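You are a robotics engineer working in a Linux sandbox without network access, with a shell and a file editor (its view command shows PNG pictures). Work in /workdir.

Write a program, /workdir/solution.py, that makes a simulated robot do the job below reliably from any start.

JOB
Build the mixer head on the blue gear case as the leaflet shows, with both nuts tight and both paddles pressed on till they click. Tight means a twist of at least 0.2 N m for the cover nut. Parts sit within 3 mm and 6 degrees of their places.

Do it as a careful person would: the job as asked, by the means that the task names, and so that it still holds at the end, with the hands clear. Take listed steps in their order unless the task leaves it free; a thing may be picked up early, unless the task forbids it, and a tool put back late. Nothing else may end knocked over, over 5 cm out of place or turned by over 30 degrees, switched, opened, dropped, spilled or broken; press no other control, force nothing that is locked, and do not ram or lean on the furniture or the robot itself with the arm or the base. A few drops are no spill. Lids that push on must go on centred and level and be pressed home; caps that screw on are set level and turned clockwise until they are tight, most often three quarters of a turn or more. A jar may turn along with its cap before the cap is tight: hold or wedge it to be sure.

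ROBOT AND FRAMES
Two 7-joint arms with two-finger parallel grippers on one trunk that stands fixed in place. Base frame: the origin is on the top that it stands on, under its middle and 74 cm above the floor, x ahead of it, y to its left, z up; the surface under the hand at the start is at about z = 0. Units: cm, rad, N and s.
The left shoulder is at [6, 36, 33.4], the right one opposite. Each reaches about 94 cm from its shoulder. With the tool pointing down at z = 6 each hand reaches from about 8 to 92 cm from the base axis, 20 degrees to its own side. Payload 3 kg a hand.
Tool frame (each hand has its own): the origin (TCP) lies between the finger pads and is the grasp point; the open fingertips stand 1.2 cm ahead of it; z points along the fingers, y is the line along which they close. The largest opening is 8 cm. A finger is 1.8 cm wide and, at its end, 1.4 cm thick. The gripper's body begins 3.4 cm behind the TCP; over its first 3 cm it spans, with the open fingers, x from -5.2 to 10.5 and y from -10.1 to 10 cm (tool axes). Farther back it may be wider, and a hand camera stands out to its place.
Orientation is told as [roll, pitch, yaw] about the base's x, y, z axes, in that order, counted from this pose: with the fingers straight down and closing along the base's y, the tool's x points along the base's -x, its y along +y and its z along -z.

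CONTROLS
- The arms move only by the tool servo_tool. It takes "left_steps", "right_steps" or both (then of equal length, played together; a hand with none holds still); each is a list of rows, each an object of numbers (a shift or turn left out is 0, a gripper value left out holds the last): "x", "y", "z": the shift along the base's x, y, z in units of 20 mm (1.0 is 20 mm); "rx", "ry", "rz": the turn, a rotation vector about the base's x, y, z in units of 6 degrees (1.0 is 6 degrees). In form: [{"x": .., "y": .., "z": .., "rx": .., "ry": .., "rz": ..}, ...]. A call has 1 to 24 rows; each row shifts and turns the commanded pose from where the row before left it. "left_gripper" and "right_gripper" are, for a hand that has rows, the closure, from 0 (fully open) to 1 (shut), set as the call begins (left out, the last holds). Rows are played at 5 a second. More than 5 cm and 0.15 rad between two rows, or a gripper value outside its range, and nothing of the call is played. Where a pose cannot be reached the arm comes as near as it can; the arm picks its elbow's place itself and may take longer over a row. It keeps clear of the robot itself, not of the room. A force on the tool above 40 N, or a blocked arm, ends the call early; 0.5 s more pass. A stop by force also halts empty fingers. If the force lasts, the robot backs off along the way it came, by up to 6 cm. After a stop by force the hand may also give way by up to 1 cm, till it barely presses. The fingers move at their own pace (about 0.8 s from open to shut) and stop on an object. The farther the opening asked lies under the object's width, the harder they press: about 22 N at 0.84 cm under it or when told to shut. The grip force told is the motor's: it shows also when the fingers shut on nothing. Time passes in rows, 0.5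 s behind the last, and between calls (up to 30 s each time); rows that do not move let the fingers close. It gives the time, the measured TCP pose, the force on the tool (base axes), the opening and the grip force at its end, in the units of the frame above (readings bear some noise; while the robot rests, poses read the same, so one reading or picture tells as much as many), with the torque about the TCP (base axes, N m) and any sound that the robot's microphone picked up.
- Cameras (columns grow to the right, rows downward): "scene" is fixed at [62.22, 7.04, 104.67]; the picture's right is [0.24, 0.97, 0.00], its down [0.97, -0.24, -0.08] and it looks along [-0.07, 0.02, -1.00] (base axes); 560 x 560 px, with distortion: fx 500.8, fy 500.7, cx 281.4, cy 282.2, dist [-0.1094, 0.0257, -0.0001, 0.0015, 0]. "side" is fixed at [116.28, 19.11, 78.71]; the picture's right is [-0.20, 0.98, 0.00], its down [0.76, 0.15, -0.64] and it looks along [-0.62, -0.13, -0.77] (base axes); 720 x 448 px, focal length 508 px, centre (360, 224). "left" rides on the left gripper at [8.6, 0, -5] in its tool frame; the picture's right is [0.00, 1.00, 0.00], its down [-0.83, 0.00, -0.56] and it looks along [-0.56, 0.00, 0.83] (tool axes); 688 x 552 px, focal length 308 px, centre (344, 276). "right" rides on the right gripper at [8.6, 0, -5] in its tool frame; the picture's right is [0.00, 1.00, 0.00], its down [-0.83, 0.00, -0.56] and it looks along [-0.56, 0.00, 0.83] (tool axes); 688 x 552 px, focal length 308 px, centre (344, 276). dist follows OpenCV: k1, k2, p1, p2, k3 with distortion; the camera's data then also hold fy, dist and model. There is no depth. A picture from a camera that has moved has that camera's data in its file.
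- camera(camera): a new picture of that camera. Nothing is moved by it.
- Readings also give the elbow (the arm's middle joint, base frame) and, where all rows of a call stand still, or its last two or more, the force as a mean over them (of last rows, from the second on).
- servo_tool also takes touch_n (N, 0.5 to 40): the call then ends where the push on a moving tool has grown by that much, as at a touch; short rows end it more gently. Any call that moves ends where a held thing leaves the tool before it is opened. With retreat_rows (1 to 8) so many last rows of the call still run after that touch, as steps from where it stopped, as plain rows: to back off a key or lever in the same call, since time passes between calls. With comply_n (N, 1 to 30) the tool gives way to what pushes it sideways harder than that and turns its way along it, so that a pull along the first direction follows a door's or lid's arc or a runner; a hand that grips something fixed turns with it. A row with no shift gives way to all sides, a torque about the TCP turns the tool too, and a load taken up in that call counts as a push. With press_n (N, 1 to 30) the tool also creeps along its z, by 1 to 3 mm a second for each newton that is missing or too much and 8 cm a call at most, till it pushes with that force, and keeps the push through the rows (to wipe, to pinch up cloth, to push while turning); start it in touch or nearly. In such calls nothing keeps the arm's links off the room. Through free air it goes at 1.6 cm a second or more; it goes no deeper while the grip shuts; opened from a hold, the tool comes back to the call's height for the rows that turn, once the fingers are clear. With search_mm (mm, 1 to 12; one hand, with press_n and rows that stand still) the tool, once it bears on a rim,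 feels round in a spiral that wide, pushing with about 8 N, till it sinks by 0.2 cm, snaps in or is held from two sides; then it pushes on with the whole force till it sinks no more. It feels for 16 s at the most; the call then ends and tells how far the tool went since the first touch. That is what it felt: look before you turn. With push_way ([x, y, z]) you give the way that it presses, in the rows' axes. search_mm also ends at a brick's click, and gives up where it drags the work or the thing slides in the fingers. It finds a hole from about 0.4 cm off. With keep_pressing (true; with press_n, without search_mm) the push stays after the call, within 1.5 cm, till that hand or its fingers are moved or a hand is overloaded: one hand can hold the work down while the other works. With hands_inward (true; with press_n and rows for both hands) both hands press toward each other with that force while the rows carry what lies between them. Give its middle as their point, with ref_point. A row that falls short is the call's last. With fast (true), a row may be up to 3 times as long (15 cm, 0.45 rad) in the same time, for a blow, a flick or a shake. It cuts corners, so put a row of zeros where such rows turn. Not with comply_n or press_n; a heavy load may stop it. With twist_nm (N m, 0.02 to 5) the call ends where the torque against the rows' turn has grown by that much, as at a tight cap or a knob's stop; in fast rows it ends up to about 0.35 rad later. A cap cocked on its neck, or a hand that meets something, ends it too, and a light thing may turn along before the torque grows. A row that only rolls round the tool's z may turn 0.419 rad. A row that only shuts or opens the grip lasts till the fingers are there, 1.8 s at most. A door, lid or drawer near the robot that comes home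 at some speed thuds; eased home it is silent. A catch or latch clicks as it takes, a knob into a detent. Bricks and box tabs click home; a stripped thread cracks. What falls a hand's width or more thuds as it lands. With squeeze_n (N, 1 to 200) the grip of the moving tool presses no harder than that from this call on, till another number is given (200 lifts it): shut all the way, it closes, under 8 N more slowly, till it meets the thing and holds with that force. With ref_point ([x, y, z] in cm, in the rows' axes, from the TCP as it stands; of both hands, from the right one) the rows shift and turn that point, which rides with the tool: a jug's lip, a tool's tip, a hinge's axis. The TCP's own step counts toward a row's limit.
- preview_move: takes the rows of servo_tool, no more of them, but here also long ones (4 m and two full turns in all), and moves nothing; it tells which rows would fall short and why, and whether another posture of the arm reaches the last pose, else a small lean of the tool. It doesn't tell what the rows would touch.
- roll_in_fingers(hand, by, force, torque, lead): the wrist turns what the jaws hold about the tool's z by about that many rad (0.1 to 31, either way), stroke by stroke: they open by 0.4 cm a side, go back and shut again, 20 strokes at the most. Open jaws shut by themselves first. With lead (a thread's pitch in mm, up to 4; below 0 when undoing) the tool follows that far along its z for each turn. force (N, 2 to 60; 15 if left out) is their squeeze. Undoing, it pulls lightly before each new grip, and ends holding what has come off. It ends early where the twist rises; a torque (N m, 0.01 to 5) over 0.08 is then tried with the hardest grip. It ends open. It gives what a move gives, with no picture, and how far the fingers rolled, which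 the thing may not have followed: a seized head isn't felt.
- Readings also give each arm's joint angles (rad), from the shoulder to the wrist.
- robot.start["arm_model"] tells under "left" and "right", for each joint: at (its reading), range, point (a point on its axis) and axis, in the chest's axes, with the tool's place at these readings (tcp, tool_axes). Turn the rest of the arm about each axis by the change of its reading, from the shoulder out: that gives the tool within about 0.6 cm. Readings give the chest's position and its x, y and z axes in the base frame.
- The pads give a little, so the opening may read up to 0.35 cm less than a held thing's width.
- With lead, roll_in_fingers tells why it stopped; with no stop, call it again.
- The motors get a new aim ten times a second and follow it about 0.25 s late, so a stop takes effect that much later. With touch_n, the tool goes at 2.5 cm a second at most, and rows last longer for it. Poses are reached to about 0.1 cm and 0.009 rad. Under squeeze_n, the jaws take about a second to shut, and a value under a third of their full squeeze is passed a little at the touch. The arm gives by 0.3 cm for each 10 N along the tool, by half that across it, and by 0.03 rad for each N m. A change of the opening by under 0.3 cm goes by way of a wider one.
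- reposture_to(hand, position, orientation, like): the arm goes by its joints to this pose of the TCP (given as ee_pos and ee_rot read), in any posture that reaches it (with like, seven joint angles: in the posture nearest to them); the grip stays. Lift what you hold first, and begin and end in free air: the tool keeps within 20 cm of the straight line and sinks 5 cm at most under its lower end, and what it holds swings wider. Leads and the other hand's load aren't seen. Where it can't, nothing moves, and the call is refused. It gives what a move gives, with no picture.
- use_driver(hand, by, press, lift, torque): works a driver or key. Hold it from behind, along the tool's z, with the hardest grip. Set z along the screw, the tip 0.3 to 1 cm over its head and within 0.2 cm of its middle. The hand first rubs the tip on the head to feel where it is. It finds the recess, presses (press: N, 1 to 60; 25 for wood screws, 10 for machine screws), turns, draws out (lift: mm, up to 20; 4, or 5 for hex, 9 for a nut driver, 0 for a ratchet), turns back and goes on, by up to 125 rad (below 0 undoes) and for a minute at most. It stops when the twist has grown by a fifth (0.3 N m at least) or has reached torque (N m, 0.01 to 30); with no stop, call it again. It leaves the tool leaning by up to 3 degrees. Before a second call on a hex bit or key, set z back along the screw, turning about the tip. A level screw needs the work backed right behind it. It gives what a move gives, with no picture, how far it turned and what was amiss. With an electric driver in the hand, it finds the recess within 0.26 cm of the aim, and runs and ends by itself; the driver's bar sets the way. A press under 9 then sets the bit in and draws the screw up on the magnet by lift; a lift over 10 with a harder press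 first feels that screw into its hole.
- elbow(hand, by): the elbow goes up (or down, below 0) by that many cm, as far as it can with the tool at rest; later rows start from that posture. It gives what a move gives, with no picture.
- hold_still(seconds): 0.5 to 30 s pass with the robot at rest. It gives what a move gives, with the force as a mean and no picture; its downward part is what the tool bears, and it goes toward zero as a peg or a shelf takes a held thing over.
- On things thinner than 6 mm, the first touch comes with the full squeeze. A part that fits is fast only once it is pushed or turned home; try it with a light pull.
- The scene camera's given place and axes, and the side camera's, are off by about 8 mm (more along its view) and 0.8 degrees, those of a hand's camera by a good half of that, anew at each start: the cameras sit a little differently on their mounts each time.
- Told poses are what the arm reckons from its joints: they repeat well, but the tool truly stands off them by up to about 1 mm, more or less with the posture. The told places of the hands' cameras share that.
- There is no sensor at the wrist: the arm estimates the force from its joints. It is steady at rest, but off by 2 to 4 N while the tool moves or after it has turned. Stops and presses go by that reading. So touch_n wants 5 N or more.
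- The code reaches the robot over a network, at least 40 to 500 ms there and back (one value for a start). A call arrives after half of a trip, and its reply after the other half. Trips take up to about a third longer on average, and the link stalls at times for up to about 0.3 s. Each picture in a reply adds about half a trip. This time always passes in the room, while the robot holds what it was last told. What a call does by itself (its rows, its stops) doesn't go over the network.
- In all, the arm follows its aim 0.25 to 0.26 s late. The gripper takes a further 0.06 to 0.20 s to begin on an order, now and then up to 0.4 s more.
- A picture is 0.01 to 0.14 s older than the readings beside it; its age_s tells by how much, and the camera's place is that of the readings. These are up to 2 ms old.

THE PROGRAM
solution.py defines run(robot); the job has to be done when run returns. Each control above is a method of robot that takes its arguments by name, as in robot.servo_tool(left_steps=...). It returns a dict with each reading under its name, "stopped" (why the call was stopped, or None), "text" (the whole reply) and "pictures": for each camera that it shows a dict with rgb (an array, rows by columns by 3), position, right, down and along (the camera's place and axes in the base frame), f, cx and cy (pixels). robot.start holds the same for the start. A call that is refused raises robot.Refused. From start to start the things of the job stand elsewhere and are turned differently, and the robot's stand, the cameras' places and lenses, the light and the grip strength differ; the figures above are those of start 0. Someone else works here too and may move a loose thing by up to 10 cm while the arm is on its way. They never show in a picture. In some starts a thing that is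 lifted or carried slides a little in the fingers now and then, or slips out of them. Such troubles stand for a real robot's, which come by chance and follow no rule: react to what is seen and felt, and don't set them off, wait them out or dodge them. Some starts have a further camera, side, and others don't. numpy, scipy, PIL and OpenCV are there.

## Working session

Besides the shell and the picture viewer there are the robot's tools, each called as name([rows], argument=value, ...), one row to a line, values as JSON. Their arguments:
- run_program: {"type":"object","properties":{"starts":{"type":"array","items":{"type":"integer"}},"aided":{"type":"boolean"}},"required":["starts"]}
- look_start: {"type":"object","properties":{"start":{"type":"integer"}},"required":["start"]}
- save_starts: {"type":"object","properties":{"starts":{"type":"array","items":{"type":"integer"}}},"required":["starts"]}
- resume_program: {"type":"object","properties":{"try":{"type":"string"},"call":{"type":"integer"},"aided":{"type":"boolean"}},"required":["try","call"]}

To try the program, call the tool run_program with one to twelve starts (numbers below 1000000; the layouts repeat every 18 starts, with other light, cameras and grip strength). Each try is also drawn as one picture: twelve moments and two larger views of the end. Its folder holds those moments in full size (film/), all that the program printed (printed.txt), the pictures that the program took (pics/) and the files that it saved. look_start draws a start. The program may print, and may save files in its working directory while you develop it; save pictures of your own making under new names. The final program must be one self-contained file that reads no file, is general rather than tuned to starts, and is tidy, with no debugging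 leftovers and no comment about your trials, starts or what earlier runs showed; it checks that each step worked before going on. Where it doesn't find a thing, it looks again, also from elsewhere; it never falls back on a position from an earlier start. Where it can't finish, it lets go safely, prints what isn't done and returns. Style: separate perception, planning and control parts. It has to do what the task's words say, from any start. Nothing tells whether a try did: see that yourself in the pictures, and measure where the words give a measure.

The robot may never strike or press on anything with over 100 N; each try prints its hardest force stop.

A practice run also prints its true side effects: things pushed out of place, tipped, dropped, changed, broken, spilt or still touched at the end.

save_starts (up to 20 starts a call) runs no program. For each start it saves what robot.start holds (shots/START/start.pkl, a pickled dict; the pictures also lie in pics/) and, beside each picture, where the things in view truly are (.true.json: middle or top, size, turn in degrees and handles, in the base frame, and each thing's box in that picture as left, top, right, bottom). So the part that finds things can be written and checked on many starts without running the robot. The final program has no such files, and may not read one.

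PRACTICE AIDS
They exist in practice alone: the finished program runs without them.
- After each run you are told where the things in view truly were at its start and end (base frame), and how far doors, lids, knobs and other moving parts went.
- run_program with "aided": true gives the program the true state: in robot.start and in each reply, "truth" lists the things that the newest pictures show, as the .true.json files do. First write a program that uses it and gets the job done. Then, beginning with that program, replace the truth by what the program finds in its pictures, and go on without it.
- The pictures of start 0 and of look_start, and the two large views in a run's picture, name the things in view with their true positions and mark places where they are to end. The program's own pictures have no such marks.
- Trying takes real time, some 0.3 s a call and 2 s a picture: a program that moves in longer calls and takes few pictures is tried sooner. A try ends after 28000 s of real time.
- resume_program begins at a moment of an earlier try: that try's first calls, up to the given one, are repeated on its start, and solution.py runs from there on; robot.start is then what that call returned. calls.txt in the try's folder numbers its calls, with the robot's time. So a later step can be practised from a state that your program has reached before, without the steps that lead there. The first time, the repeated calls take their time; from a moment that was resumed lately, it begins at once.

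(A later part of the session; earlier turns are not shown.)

```bash
cd /workdir && cat src/80_bench.py src/85_handling.py src/90_assembly.py dev/hook.py
```

```text
# ======================================================================================================================
# The job
# ======================================================================================================================

class Bench:
    """The arms and what is known of the things round them. One arm works at a time; the other waits at its side."""

    def __init__(self, robot):
        self.link = Link(robot)
        self.arms = [Arm(self.link, name) for name in ("left", "right")]
        self.working = None
        self.fixtures = [Thing(TRUNK, make_pose(), 0.2)]
        self.fixtures += [Thing(ARM_STAND, upright(*arm.chain.shoulder[:2]), 0.2) for arm in self.arms]
        self.case = self.leaflet = None
        self.parts = []
        self.mounts = {}

    def things(self, *but):
        return [thing for thing in (*self.fixtures, self.case, self.leaflet, *self.parts) if thing and thing not in but]

    @staticmethod
    def waiting_place(arm, swing=0.6):
        bearing = swing * arm.chain.side
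        return np.r_[arm.chain.shoulder + 42 * heading(bearing) + 9 * Z, 0, 0, bearing + arm.chain.middle_yaw]

    def use(self, arm):
        """Sends the other arm aside, or both if none is given."""
        if self.working not in (arm, None):
            self.working.travel(self.waiting_place(self.working), self.things())
            self.working.reposture()
        self.working = arm

    def overview(self, camera):
        """A picture from a fixed camera, with the arms blanked out."""
        view = self.link.view(camera)
        view.pose = view.told @ self.mounts.get(camera, make_pose())
        for arm in self.arms:
            view.cover(arm.chain.link_centres(arm.read("joint angles")), arm.chain.balls[:, 3] + 2)
            view.cover(apply(arm.pose, HAND_BALLS[:, :3]), HAND_BALLS[:, 3] + 3)
        return view

    def find_landmarks(self):
        """Lifts the arms out of the picture and finds the case and the leaflet roughly."""
        cameras = [camera for camera in ("scene", "side") if camera in self.link.robot.start["pictures"]]
        for swing, camera in itertools.product((0.6, 1.0), cameras):
            for arm in self.arms:
                aside = self.waiting_place(arm, swing)
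                arm.follow([np.r_[arm.place[:2], aside[2], arm.place[3:]], aside], opening=FULL_OPENING)
            view = self.overview(camera)
            middle = find_blue(view)
            leaflet = None if middle is None else find_leaflet(view, middle)
            if leaflet is not None:
                self.case, self.leaflet = Thing(PLATED_CASE, make_pose(middle), 3), Thing(LEAFLET, leaflet, 4)
                return camera, view
        raise Setback("the gear case and the leaflet weren't found")

    def measure_case(self, arm):
        """Circles the case, to learn where it stands and how the hand's camera sits. Gives the pictures."""
        self.use(arm)
        middle, views = apply(self.case.pose, CASE.middle), []
        for distance, turn, angle in ((27, 0, 0.45), (16, -2.3, 0.5), (14, -0.8, 0.55), (20, 0.8, 0.3), (15, 2.3, 0.55)):
            yaw = arm.chain.bearing(middle) + arm.chain.middle_yaw + turn
            places = np.array([viewing_place(middle, distance + more, yaw, angle) for more in (0, 2, 4, 8)])
            for place in places[awkwardness(arm.chain, places, hand_balls(FULL_OPENING), self.things()) < 0.3][:1]:
                arm.travel(place, self.things(), opening=FULL_OPENING)
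                views.append(arm.look())
                found = find_case(middle, views[-1]) if self.case.berth else None
                if found is not None:
                    self.case = Thing(PLATED_CASE, upright(*found[:2, 3], 0, yaw_of(found)))
                    middle = apply(self.case.pose, CASE.middle)
        if self.case.berth or len(views) < 3:
            raise Setback(f"the {arm.name} camera got no good look at the gear case")
        arm.mount, self.case.pose = calibrate(views, self.case.pose, [0.6, 0.6, 0.9, 0.01, 0.01, 0.01], [2, 2, 0.05])
        for view in views:
            view.pose = view.told @ arm.mount
        if support(CASE, self.case.pose, views) < 0.45:
            raise Setback(f"the {arm.name} camera's pictures of the gear case don't agree")
        return views

    def work_area(self, spacing):
        """Points of the table top round the case."""
        points = grid(np.arange(-52, 52, spacing), np.arange(-34, 34, spacing), [0.5])
        points = points @ self.leaflet.pose[:3, :3].T + self.case.pose[:3, 3]
        free = np.all([thing.distance(points) > 0.5 for thing in (*self.fixtures, self.leaflet)], 0)
        return points[free & (points[:, 0] > -4) & (points[:, 0] < 102)]

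    def survey(self, arm, points, views, most):
        """Takes pictures until each point is in two of them, as far as this arm gets. Gives the new ones."""
        self.use(arm)
        screens, new = [*self.fixtures, self.case, self.leaflet], []
        wanted = np.full(len(points), 2) - sum(in_good_view(view.tool, points, screens) for view in views)
        for place in plan_survey(arm.chain, arm.place, points, wanted, screens, most):
            with suppress(Setback):
                arm.travel(place, self.things(), opening=FULL_OPENING)
                new.append(arm.look())
        return new

    def get_to_know(self):
        camera, overview = self.find_landmarks()
        views = []
        for arm in sorted(self.arms, key=lambda arm: -self.leaflet.distance(arm.chain.shoulder)):
            views += self.measure_case(arm)
            if camera not in self.mounts:
                self.mounts[camera], _ = calibrate([overview], self.case.pose, [0.8, 0.8, 1.5] + [0.014] * 3, [0] * 3)
                overview.pose = overview.told @ self.mounts[camera]
                leaflet = find_leaflet(overview, self.case.pose[:3, 3])
                self.leaflet = self.leaflet if leaflet is None else Thing(LEAFLET, leaflet, 1.5)
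            points = self.work_area(4)
            nearer = np.argmin([norm(points - other.chain.shoulder) for other in self.arms], 0)
            views += self.survey(arm, points[nearer == self.arms.index(arm)], views, 8)
        self.parts = Finder(views, self.work_area(2), self.things()).find([PADDLE_HOLDER, *self.missing()])

    def missing(self):
        """The kinds of the parts whose places aren't known, once for each such part."""
        known = [part.kind for part in self.parts] + [arm.load.kind for arm in self.arms if arm.load]
        return [kind for kind in STEPS for _ in kind.seats[known.count(kind):]]

    def search_for_missing(self, near=None, radius=14):
        """Looks round a point, or else all over the bench, for the parts whose places aren't known."""
        points, views = self.work_area(2), []
        points[norm(points[:, :2] - self.case.pose[:2, 3]) < 6.5, 2] = levels_near(self.case.middle, self.things()).min()
        points = points if near is None else points[norm(points[:, :2] - near[:2]) < radius]
        for arm in sorted(self.arms, key=lambda arm: arm is not self.working):
            if self.missing() and len(points):
                views += self.survey(arm, points[::3], views, 8)
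                self.parts += Finder(views, points, self.things()).find(self.missing())


@dataclass
class Plan:
    """Which arm takes a part how. With a tilt, the part is first set down elsewhere at that tilt."""
    arm: Arm
    part: Part
    grasp: Grasp
    cost: float
    tilt: float = None


class Handler:
    """Picks parts up and sets them down."""
    LOOKOUT = 10.5      # a height of the tool at which the fingers pass over any loose part

    def __init__(self, bench):
        self.bench = bench
        self.refused = []

    def grasps(self, part, leans):
        """Plans for all grasps on the part, the cheapest first."""
        plans = []
        for arm in self.bench.arms:
            for grasp in possible_grasps(arm.chain, part, self.bench.things(part), leans):
                place = arm.chain.place_of(grasp.pose_on(part))
                failures = sum(np.exp(-effort(place - other) / 6) for by, other in self.refused if by is arm)
                plans.append(Plan(arm, part, grasp, grasp.cost + 8 * failures + 0.7 * (arm is not self.bench.working)))
        return sorted(plans, key=lambda plan: plan.cost)

    def plan_to_seat(self, part, seat):
        """The best way to take a part straight to its seat with an upright tool, or None."""
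        best = None
        for plan in self.grasps(part, [0.0]) if stands(part) else ():
            if plan.grasp.grip.for_fitting and plan.cost < (best.cost if best else 6):
                held = inverse(plan.grasp.pose_on(part)) @ part.pose
                _, costs = seat_choices(plan.arm.chain, part.kind, plan.grasp.grip, held, seat, self.bench.things(part))
                plan.cost += costs.min()
                best = plan if plan.cost < (best.cost if best else np.inf) else best
        return best

    def plan_to_table(self, part, tilts):
        """The best way to set a part down on a free spot, at the first of the tilts that can be had, or None."""
        plans, bench = self.grasps(part, LEANS), self.bench
        for tilt in tilts:
            best, tried = None, set()
            for plan in plans:
                held = inverse(plan.grasp.pose_on(part)) @ part.pose
                key = plan.arm.name, plan.grasp.grip, round(np.arctan2(held[0, 2], -held[2, 2]) / 0.05)
                if key not in tried and plan.cost < (best.cost if best else np.inf):
                    tried.add(key)
                    _, costs = spot_choices(plan.arm.chain, part.kind, plan.grasp.grip, held, tilt,
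                                            bench.case.pose[:3, 3], bench.things(part))
                    if plan.cost + costs.min() < (best.cost if best else np.inf):
                        best = replace(plan, cost=plan.cost + costs.min(), tilt=tilt)
            if best:
                return best
        return None

    def confirm(self, part, views, radius):
        """Corrects the part's pose from new pictures. If it has gone, looks for it."""
        pose, score = locate(part, views, self.bench.things(part), radius)
        note("seen", part.kind.name, pose[:3, 3], "moved", difference(part.pose, pose)[0], "score", round(score, 2))
        if score < 0.35:
            self.bench.parts.remove(part)
            self.bench.search_for_missing(part.middle)
            raise Setback(f"the {part.kind.name} isn't where it was")
        part.pose = pose

    def aim_at(self, plan):
        """The place of the planned grasp on the part as it is now seen."""
        yaws = np.array(grasp_yaws(plan.part, plan.grasp.grip))
        if not len(yaws):
            raise Setback(f"the {plan.part.kind.name} doesn't lie as it seemed to")
        plan.grasp.yaw = yaws[np.abs(wrap(yaws - plan.grasp.yaw)).argmin()]
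        return plan.arm.chain.place_of(plan.grasp.pose_on(plan.part))

    def approach(self, plan):
        """Brings the open fingers over the part, looking at it on the way down."""
        bench, arm, part = self.bench, plan.arm, plan.part
        bench.use(arm)
        place = self.aim_at(plan)
        rise = stand_off(part, tool_pose(place))
        rises = np.linspace(rise, max(rise + 2.5, self.LOOKOUT - place[2]), 6)
        costs = awkwardness(arm.chain, raised(place, rises), hand_balls(plan.grasp.opening), bench.things())
        lookout = rises[max(0, np.cumprod(costs < costs[0] + 1.5).sum() - 1)]
        try:
            arm.travel(raised(place, lookout), bench.things(), [place], plan.grasp.opening)
        except Setback:
            self.refused.append((arm, place))
            raise
        views = [arm.look()]
        self.confirm(part, views, 1.2)
        arm.follow([raised(self.aim_at(plan), rise)], 2.5)
        views.append(arm.look())
        self.confirm(part, views[-1:] if stands(part) else views, 0.25)

    def take(self, plan):
        """Grips the part and lifts it off what it rests on."""
        bench, arm, part, grip = self.bench, plan.arm, plan.part, plan.grasp.grip
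        self.approach(plan)
        above, place = arm.place, self.aim_at(plan)
        arm.play(arm.eased([above, raised(place, above[2] - place[2] - 0.6), place], 0.45), touch_n=11)
        if arm.pose[2, 3] > place[2] + 0.25:
            self.refused.append((arm, place))
            arm.follow([above])
            raise Setback(f"the fingers met something over the {part.kind.name}")
        arm.set_fingers(0)
        note("grip", arm.opening, arm.read("grip_force"), "off", difference(tool_pose(place), arm.pose))
        if not grip.width - 0.4 < arm.opening < grip.width + 0.25:
            self.refused.append((arm, place))
            arm.set_fingers(max(plan.grasp.opening, arm.opening + RELEASE_PLAY))
            arm.follow([above])
            raise Setback(f"the fingers didn't close on the {part.kind.name} as they should")
        bench.parts.remove(part)
        held = inverse(arm.pose) @ part.pose
        held[1, 3] = (inverse(tool_pose(place)) @ part.pose)[1, 3]
        arm.load = replace(part, pose=held)
        arm.load.pose, self.first_support = pose_in_hand(arm.load, arm.look(), False)
        note("held", held[:3, 3], arm.load.pose[:3, 3], round(self.first_support, 2))
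        arm.follow([raised(arm.place, 1.4)], 0.7)

    def check_hold(self, arm, view):
        """Corrects the pose of the part in the fingers from a picture. Tells whether it has slid."""
        load = arm.load
        steady, steady_support = pose_in_hand(load, view, False)
        slid, slid_support = pose_in_hand(load, view, True)
        has_slid = slid_support > steady_support + 0.1
        note("hold", difference(load.pose, steady)[0], round(steady_support, 2), *difference(load.pose, slid), round(slid_support, 2))
        load.pose = slid if has_slid else steady
        return has_slid

    def bring(self, arm, poses, costs, height):
        """Carries the held part to `height` over the best of the poses that there is a way to. Gives that pose."""
        things, failure = self.bench.things(), Setback(f"there is no room to put the {arm.load.kind.name} down")
        places = arm.chain.place_of(poses @ inverse(arm.load.pose))
        costs = costs + effort(places - arm.place) / 60
        for _ in range(4):
            if np.isinf(costs.min()):
                break
            place, heights = places[costs.argmin()], height + np.arange(0, 9, 0.4)
            filling = hand_balls(arm.opening, arm.load)
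            room = room_for_balls(tool_pose(raised(place, heights)), filling[filling[:, 3] < 1], things).min(1)
            try:
                arm.travel(raised(place, heights[np.argmax(np.minimum.accumulate(room[::-1])[::-1] > 1)]), things, [place])
            except NoWay as no_way:
                failure, costs = no_way, np.where(effort(places - place) < 6, np.inf, costs)
                continue
            return poses[costs.argmin()]
        raise failure

    def release(self, arm, play):
        """Opens the fingers and lifts them off. Gives the part, at the pose at which it was let go."""
        part = replace(arm.load, pose=arm.pose @ arm.load.pose)
        arm.play([moved(arm.aim, (arm.pose[2, 3] - arm.aim[2, 3]) * Z)])
        arm.set_fingers(arm.opening + play)
        arm.load = None
        self.bench.parts.append(part)
        arm.follow([raised(arm.place, stand_off(part, arm.pose) + 0.5)], 1.2)
        return part

    def set_down(self, arm, grip, tilt):
        """Puts the held part on a free spot of the table."""
        bench, load = self.bench, arm.load
        choices = spot_choices(arm.chain, load.kind, grip, load.pose, tilt, bench.case.pose[:3, 3], bench.things())
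        spot = self.bring(arm, *choices, 1.4)
        self.check_hold(arm, arm.look())
        arm.go(moved(spot, 0.7 * Z) @ inverse(load.pose), stride=1)
        arm.feel(-0.8 * Z, 7, 0.15)
        part = self.release(arm, PLAY)
        part.pose = spot
        return part


class Assembler:
    """Fits the parts to the case, step by step."""
    ATTEMPTS = 8

    def __init__(self, bench):
        self.bench, self.handler = bench, Handler(bench)

    def loose(self, kind=None):
        return [part for part in self.bench.parts if part.kind.grips and not part.fitted and kind in (None, part.kind)]

    def plan(self, kind, seat):
        """The next move toward filling a seat: a part to the seat, or a part to where it is better to take."""
        handler = self.handler
        if not self.loose(kind):
            self.bench.search_for_missing()
        parts = sorted(self.loose(kind), key=lambda part: norm(part.middle - seat[:3, 3]))
        if not parts:
            raise Setback(f"no loose {kind.name} was found")
        for other in self.loose():
            if other.kind is not kind and rests_on(other, parts[0]):
                return handler.plan_to_table(other, (0, *other.kind.tumbles))
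        plans = [plan for plan in (handler.plan_to_seat(part, seat) for part in parts) if plan]
        if plans:
            return min(plans, key=lambda plan: plan.cost)
        for part in parts:
            plan = handler.plan_to_table(part, (0, *[t for t in kind.tumbles if t < tilt_of(part.pose) - 0.5]))
            if plan:
                return plan
        raise Setback(f"no way was found to take a {kind.name}")

    def line_up(self, arm, seat):
        """Holds the part just over its seat, by a picture that shows both. Gives the seat as this arm reckons it."""
        bench, load = self.bench, arm.load
        view = arm.look()
        self.handler.check_hold(arm, view)
        screens = [*bench.parts, replace(load, pose=view.tool @ load.pose)]
        case = refine(CASE, bench.case.pose, [view], [0.06, 0.06, 0.03, 0, 0, 0.003], (3, 2, 1.5, 1.5), screens)
        note("case", difference(bench.case.pose, case)[0], round(support(CASE, case, [view], screens), 2), "lag", difference(arm.aim, arm.pose)[0])
        seat = moved(seat, difference(bench.case.pose, case)[0] * (1, 1, 0))
        hover = arm.chain.place_of(moved(seat, (load.kind.entry + 0.35) * Z) @ inverse(load.pose))
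        arm.follow([raised(hover, max(0, arm.place[2] - hover[2] - 0.3)), hover], 1)
        note("hover lag", *difference(tool_pose(hover), arm.pose))
        return seat

    @staticmethod
    def gap(arm, seat):
        return (arm.pose @ arm.load.pose)[2, 3] - seat[2, 3] - arm.load.kind.short

    def lower(self, arm, seat, force=7):
        """Lowers the part till it meets something. Gives the reply."""
        reply = arm.feel(-max(0.1, self.gap(arm, seat) + 0.15 + arm.aim[2, 3] - arm.pose[2, 3]) * Z, force, 0.15)
        note("lower", round(self.gap(arm, seat), 2), ((arm.pose @ arm.load.pose) - seat)[:2, 3], arm.read("contact_force"))
        return reply

    def work_in(self, arm, seat, radii):
        """Lowers the part, and wriggles it where it sticks. Tells whether it got all the way down."""
        self.lower(arm, seat)
        for radius in radii:
            gap = self.gap(arm, seat)
            if gap < 0.12:
                break
            arm.wriggle(radius, 0.05, 0.3 + arm.aim[2, 3] - arm.pose[2, 3])
            note("wriggle", round(self.gap(arm, seat), 2), ((arm.pose @ arm.load.pose) - seat)[:2, 3], arm.read("contact_force"))
            self.lower(arm, seat, 5)
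        return self.gap(arm, seat) < 0.12

    def key_on(self, arm, seat):
        """Turns the sun gear tooth by tooth till its hidden square hole meets the shaft."""
        way = -np.sign(arm.place[5] - arm.chain.bearing(arm.place) - arm.chain.middle_yaw)
        for radius, tooth in itertools.product((0.1, 0.2), range(4)):
            hover = moved(seat, (arm.load.kind.entry + 0.2) * Z, way * tooth * TOOTH * Z) @ inverse(arm.load.pose)
            arm.follow([raised(arm.place, hover[2, 3] - arm.place[2]), arm.chain.place_of(hover)], 1)
            if self.work_in(arm, seat, [radius]) or self.gap(arm, seat) < 1.1 and self.work_in(arm, seat, [radius] * 2):
                return True
        return False

    def press_on(self, arm, seat):
        """Presses a paddle down till it clicks, and tries it with a light pull."""
        self.work_in(arm, seat, (0.1, 0.2))
        self.lower(arm, seat, 12)
        return self.gap(arm, seat) < 0.15

    def screw_down(self, arm, seat):
        """Turns the held nut clockwise, stroke by stroke, till it is tight."""
        bench, nut = self.bench, arm.load
        grip_height, opening = nut.pose[2, 3], arm.opening + RELEASE_PLAY
        middle = arm.chain.bearing(arm.place) + arm.chain.middle_yaw
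        first, last = middle + 2.45, middle - 2.45
        gap = nut.kind.short
        for stroke in range(20):
            if stroke:
                arm.set_fingers(opening)
                back = np.r_[seat[:2, 3], seat[2, 3] + gap + grip_height, 0, 0, first]
                arm.play(tool_pose(np.linspace(arm.place, back, int((first - arm.place[5]) / 0.4) + 2)[1:]), fast=True)
                pose, score = on_seat(nut.kind, seat, [arm.look()], [bench.case, *bench.parts])
                note("nut", round(gap, 3), "seen", (pose - seat)[:3, 3] * 10, round(score, 2), "lag", difference(arm.aim, arm.pose)[0], arm.read("moment")[2])
                gap = pose[2, 3] - seat[2, 3]
                arm.aim[2, 3] = arm.pose[2, 3]
                arm.set_fingers(0)
            while arm.place[5] > last + 0.1:
                turn = min(arm.place[5] - last, max(1.0, (gap - 0.06) / PITCH * TURN))
                sink = PITCH * turn / TURN + 0.12 * (gap > nut.kind.short - 0.1)
                count = int(turn / (0.3 if turn > 1 else 0.1)) + 1
                start, moment = arm.aim, arm.read("moment")[2]
                reply = arm.play([moved(start, -sink * (i + 1) / count * Z, -turn * (i + 1) / count * Z) for i in range(count)],
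                                 twist_nm=0.3 + 0.08 * turn)
                note("  turn", round(turn, 2), "moment", moment, arm.read("moment")[2], arm.read("contact_force"), arm.opening)
                gap -= PITCH * turn / TURN
                if reply["stopped"] and gap < 0.1:
                    arm.play([arm.aim] * 3)
                    note("  still", arm.read("moment"))
                    return True
            if gap < 0.03 and stroke > 13:
                break
        return False

    def fit(self, arm, grip, seat):
        """Puts the held part on its seat, lets go, and checks by eye that it is there."""
        bench, kind = self.bench, arm.load.kind
        choices = seat_choices(arm.chain, kind, grip, arm.load.pose, seat, bench.things())
        seat = self.line_up(arm, self.handler.bring(arm, *choices, kind.entry + 1))
        if kind is SUN_GEAR:
            done = self.key_on(arm, seat)
        elif kind is PADDLES:
            done = self.press_on(arm, seat)
        else:
            done = self.work_in(arm, seat, (0.1, 0.2, 0.3)) and (kind is not NUTS or self.screw_down(arm, seat))
        part = self.handler.release(arm, RELEASE_PLAY)
        note("released", arm.read("moment"))
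        part.pose, score = on_seat(kind, seat, [arm.look()], bench.things(part))
        shift, turn = difference(seat, part.pose)
        note("FITTED", kind.name, done, shift, turn, round(score, 2))
        part.fitted = True

    def fill(self, kind, place):
        for _ in range(self.ATTEMPTS):
            seat = self.bench.case.pose @ place
            plan = self.plan(kind, seat)
            note("PLAN", plan.part.kind.name, plan.part.middle, plan.arm.name, "yaw %.2f lean %.2f cost %.1f" % (plan.grasp.yaw, plan.grasp.lean, plan.cost), plan.tilt)
            try:
                self.handler.take(plan)
                if plan.tilt is None:
                    self.fit(plan.arm, plan.grasp.grip, seat)
                    return
                self.handler.set_down(plan.arm, plan.grasp.grip, plan.tilt)
            except Setback as setback:
                note("SETBACK", setback)
                if plan.arm.load:
                    plan.arm.look()
                    near = plan.arm.pose[:3, 3]
                    plan.arm.load = None
                    plan.arm.follow([raised(plan.arm.place, 6)], opening=FULL_OPENING)
                    self.bench.search_for_missing(near)
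        raise Setback(f"a {kind.name} couldn't be fitted")


def rests_on(part, other):
    return other.distance(apply(part.pose, part.shape.skin) - 0.5 * Z).min() < 0


def run(robot):
    bench = Bench(robot)
    note(bench)
    bench.get_to_know()
    assembler = Assembler(bench)
    for kind in STEPS:
        for place in kind.seats:
            assembler.fill(kind, place)
    bench.use(None)


# ---- development hook
import pickle, time, traceback
np.set_printoptions(suppress=True, precision=2, linewidth=200)
LOG = []
_call = Link.call
def _logged(self, control, **k):
    t = time.time()
    o = _call(self, control, **k)
    r = {a: b for a, b in self.readings.items() if a not in ('pictures', 'arm_model', 'truth')}
    pics = {c: {**p, 'rgb': cv2.imencode('.png', p['rgb'])[1]} for c, p in (o.get('pictures') or {}).items()}
    LOG.append(dict(control=control, args=k, readings=r, pictures=pics, truth=o.get('truth'), real=time.time() - t,
                    where=[f.name for f in traceback.extract_stack()[-8:-1]]))
    if control == 'preview_move' and 'every row' not in o['text']: print('   #%d PREVIEW' % len(LOG), o['text'][:400])
    if o.get('stopped') or 'heard' in o['text'] or 'out of reach' in o['text']:
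        print('   #%d' % len(LOG), 'STOP', o.get('stopped'), [l for l in o['text'].split('\n') if 'heard' in l or 'out of reach' in l])
    return o
Link.call = _logged
_run = run
def run(robot):
    t = time.time()
    try: _run(robot)
    except Exception: print(traceback.format_exc()[-1500:])
    if BENCH: b=BENCH[0]; SAVE.update(mounts={**b.mounts,**{a.name:a.mount for a in b.arms}},case=b.case.pose,leaflet=b.leaflet.pose)
    pickle.dump(dict(start={a: b for a, b in robot.start.items()}, log=LOG, **SAVE), open('log.pkl', 'wb'))
    print('calls', len(LOG), 'pics', sum(len(l['pictures']) for l in LOG), 'clock', LOG[-1]['readings']['clock'], 'real %.0f' % (time.time() - t), 'in calls %.0f' % sum(l['real'] for l in LOG))
SAVE = {}
BENCH = []
def note(*a):
    if isinstance(a[0], Bench): BENCH.append(a[0]); return
    print('#%d %.0fs' % (len(LOG), LOG[-1]['readings']['clock']), *a)
```

```bash
cd /workdir && cat dev/lib.py dev/t6.py dev/t7.py; ls runs | tail -20; cat > mk.sh <<'EOF'
#!/bin/bash
cd /workdir && cat src/*.py "$@" dev/hook.py > solution.py && python3 -m py_compile solution.py && wc -l solution.py
EOF
chmod +x mk.sh && ./mk.sh
```

```text
import sys,glob,pickle,time,os; sys.path.insert(0,'/workdir')
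_src=''.join(open(f).read() for f in sorted(glob.glob('/workdir/src/*.py')))
open('/tmp/all_src.py','w').write(_src)
exec(compile(_src,'/tmp/all_src.py','exec'))
from truth import truth
np.set_printoptions(suppress=True,precision=2,linewidth=200)
def start(i): return pickle.load(open(f'/workdir/shots/{i}/start.pkl','rb'))
def tiles(ims,cols):
    ims=list(ims)
    h=max(i.shape[0] for i in ims); w=max(i.shape[1] for i in ims)
    ims=[cv2.copyMakeBorder(i,0,h-i.shape[0],0,w-i.shape[1],cv2.BORDER_CONSTANT) for i in ims]
    while len(ims)%cols: ims.append(ims[0]*0)
    return np.vstack([np.hstack(ims[i:i+cols]) for i in range(0,len(ims),cols)])
def draw(v,items,s=4,pad=12,screens=(),rot=True,full=False):
    os_=[v.outline(sh,inverse(v.pose)@T,2.5,screens) for sh,T in items]
    px=np.vstack([o.pixels for o in os_]+[np.zeros((0,2))])
    if not len(px) and not full: return np.zeros((8,8,3),np.uint8)
    if full: lo=np.zeros(2,int); hi=v.size
    else: lo=np.maximum(px.min(0).astype(int)-pad,0); hi=np.minimum(px.max(0).astype(int)+pad,v.size)
    im=v.rgb[lo[1]:hi[1],lo[0]:hi[0],::-1]
    im=(255*(im/255.)**.7).astype(np.uint8)
    if s>20: s=s/max(im.shape)
    im=cv2.resize(im,None,fx=s,fy=s,interpolation=cv2.INTER_CUBIC if s>1 else cv2.INTER_AREA)
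    for p in px:
        q=((p-lo+.5)*s-.5).round().astype(int); im[q[1]:q[1]+1+(s>2),q[0]:q[0]+1+(s>2)]=(0,0,255)
    return im[::-1,::-1].copy() if rot else im
def fitdims(make,d0,items,reaches=(6,4,3,2,2,1.5,1.5,1.5),sig=.3,doubts=[0]*6,screens=()):
    """items: list of (pose, views); each pose gets its own correction"""
    d=np.array(d0,float); d0=d.copy(); poses=[p for p,_ in items]; n=len(d)
    for reach in reaches:
        A=[];b=[];w=[]
        sh=make(d); alts=[make(d+1e-6*e) for e in np.eye(n)]
        for k,(_,views) in enumerate(items):
          pose=poses[k]
          for v in views:
            C=inverse(v.pose)@pose; eye=inverse(C)[:3,3]; sp=.0913
            P,Tn=sh.edges(eye,sp); px=v.to_pixels(apply(C,P)); ok=~sh.hides(P,eye)&v.sees(apply(pose,P),screens)
            nn=unit(v.to_pixels(apply(C,P+.01*Tn))-px)[:,::-1]*(1,-1)
            off,cl=v.nearest_edges(Outline(P[ok],Tn[ok],px[ok],nn[ok]),reach)
            J=np.zeros((ok.sum(),n+6*len(items)))
            try:
                for j,a in enumerate(alts): J[:,j]=np.sum((v.to_pixels(apply(C,a.edges(eye,sp)[0]))-px)*nn,1)[ok]/1e-6
            except ValueError: continue
            for j,e in enumerate(np.eye(6)): J[:,n+6*k+j]=np.sum((v.project(apply(moved(pose,e[:3]*1e-6,e[3:]*1e-6),P))-px)*nn,1)[ok]/1e-6
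            A.append(J);b.append(off);w.append(cl)
        A=np.vstack(A);b=np.concatenate(b);cl=np.concatenate(w); st=np.zeros(A.shape[1])
        s=np.r_[np.ones(n)*sig,np.tile(np.maximum(doubts,1e-7),len(items))]
        for sc in (.6,.4,.3,.3):
            w=.2*cl**2/(1+((b-A@st)/(sc*reach))**2)**2
            st=np.linalg.solve((A.T*w)@A+np.diag(s**-2.),(A.T*w)@b-np.r_[(d-d0)/sig**2,np.zeros(6*len(items))])
        d+=st[:n]; poses=[moved(p,st[n+6*k:][:3],st[n+6*k+3:][:3]) for k,p in enumerate(poses)]
    print('dims',d.round(3).tolist(),'support',np.array([support(make(d),p,v,screens) for p,(_,v) in zip(poses,items)]))
    return d,poses
def toolof(rd,h): return make_pose(rd[h+'_ee_pos'],Rotation.from_euler('xyz',rd[h+'_ee_rot']).as_matrix()@TOOL_DOWN)
def loadlog(run):
    return pickle.load(open(glob.glob(f'/workdir/runs/{run}/log.pkl')[0],'rb'))
def viewof(L,e):
    (c,p),=e['pictures'].items(); v=View({**p,'rgb':cv2.imdecode(p['rgb'],1)}); v.cam=c; v.rd=e['readings']; v.where=e['where']; v.truth=e['truth']
    v.pose=v.told@L.get('mounts',{}).get(c,np.eye(4))
    if c in('left','right'):
        v.tool=toolof(v.rd,c); v.screens=[Thing(fingers(round(v.rd[c+'_gripper_width'],1)),v.tool)]
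    return v
def surveyed(s):
    L=loadlog(f'00[89]_start{s}' if isinstance(s,int) else s); V=[viewof(L,e) for e in L['log'] if e['pictures'] and 'get_to_know' in e['where']]
    fx=[Thing(TRUNK,make_pose(),.2),Thing(ARM_STAND,upright(6,36),.2),Thing(ARM_STAND,upright(6,-36),.2),Thing(PLATED_CASE,L['case']),Thing(LEAFLET,L['leaflet'],1.5)]
    return L,V,fx
exec(open('/workdir/dev/lib.py').read())
VERB='-v' in sys.argv
_fit=Finder.fit; FITS=[]
def fit(self,kind,poses,radius,views):
    sc,p=_fit(self,kind,poses,radius,views)
    if p: FITS.append((sc,p,np.median(colours_at(apply(p.pose,p.shape.flesh),views,self.known),0),support(p.shape,p.pose,views,self.known)))
    return sc,p
Finder.fit=fit
for s in sys.argv[1:]:
    if s[0]=='-': continue
    n=int(s.split('start')[-1]); L,V,fx=surveyed(int(s) if s.isdigit() else s); t=time.time(); FITS.clear()
    b=Bench.__new__(Bench); b.fixtures=fx[:3]; b.case,b.leaflet=fx[3:]
    F=Finder([v for v in V if v.tool is not None],b.work_area(4),fx); P=F.find([PADDLE_HOLDER]+[k for k in STEPS for _ in k.seats])
    T=truth(n%18); o=[]
    def err(p): return min([norm(np.array(t['centre'])-p.middle) for t in T if t['name']==p.kind.name] or [0])
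    for p in P:
        sc,_,col,su=[f for f in FITS if f[1] is p][0]
        o.append(f"{p.kind.name[:7]} {sc:.2f}"+(f"/{su:.2f} {col}" if VERB else '')+(f" ERR {err(p):.1f} {p.middle}" if err(p)>.35 else '')+(f" tilt {tilt_of(p.pose):.2f}" if tilt_of(p.pose)>.1 else ''))
    wrong=sorted([(round(sc,2),p.kind.name[:7],str(p.middle.round())) for sc,p,_,_ in FITS if err(p)>1.5],reverse=True)[:3]
    print(s,len(P),'%.0fs'%(time.time()-t),'; '.join(sorted(o)),'\n    wrong',[(float(a),b,c) for a,b,c in wrong],flush=True)
    pickle.dump([(p.kind.name,p.pose) for p in P],open(f'/tmp/found{n}.pkl','wb'))
exec(open('/workdir/dev/lib.py').read())
# offline planning check on true layouts
class R:
    class Refused(Exception): pass
def note(*a): pass
KN={k.name:k for k in (*STEPS,PADDLE_HOLDER)}
def fake(n):
    r=R(); r.start=start(n); b=Bench(r); T=truth(n)
    L=[t for t in T if t['name']=='leaflet'][0]; b.leaflet=Thing(LEAFLET,upright(*L['centre'][:2],0,np.radians(L['yaw'])),1.5)
    if os.path.exists(f'/tmp/found{n}.pkl') and n<10:
        b.case=Thing(PLATED_CASE,loadlog(f'00[89]_start{n}')['case']); b.parts=[Part(KN[k].shape,p,kind=KN[k]) for k,p in pickle.load(open(f'/tmp/found{n}.pkl','rb'))]
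        for p in b.parts: p.pose=settled(p,b.things(p))
    else:
        v=View(r.start['pictures']['scene']); c=find_blue(v); c[:2]-=find_leaflet(v,c)[:2,3]-L['centre'][:2]; c[1]=2*np.sign(L['centre'][1]); b.case=Thing(PLATED_CASE,upright(*c))
    for t in T:
        k=KN.get(t['name'])
        if k and (k in b.missing() or n>=10): b.parts.append(Part(k.shape,resting(k.shape,np.r_[t['centre'][:2],0],np.radians(t['tilt']),np.radians(t['yaw'])),kind=k))
    return b
if __name__=='__main__':
  for n in map(int,sys.argv[1:]):
    b=fake(n); A=Assembler(b); o=[]; t=time.time()
    for k in STEPS:
        for pl in k.seats:
            seat=b.case.pose@pl
            for i in range(3):
                try: p=A.plan(k,seat)
                except Setback as e: p=None
                if p is None: o.append(f'**FAIL {k.name} {A.loose(k)[0].middle.round()}'); q=A.loose(k)[0]; q.pose=seat; q.fitted=True; break
                b.working=p.arm
                if p.tilt is None: o.append(f'{p.arm.name[0]}{p.cost:.1f}'); p.part.pose=seat; p.part.fitted=True; break
                held=inverse(p.grasp.pose_on(p.part))@p.part.pose
                P,c=spot_choices(p.arm.chain,p.part.kind,p.grasp.grip,held,p.tilt,b.case.pose[:3,3],b.things(p.part))
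                o.append(f'[{p.part.kind.name.split()[-1]} {p.part.middle[:2].round()} {p.arm.name[0]} lean {np.degrees(p.grasp.lean):.0f} c{p.cost:.1f} tilt {p.tilt}]'); p.part.pose=P[c.argmin()]
    print(n,'%.0fs'%(time.time()-t),*o,flush=True)
002_start0
003_start0
004_start0
005_start0
006_start0
007_start0
008_start3
009_start0
009_start1
009_start2
009_start4
009_start5
009_start6
009_start7
009_start8
009_start9
1980 solution.py
```

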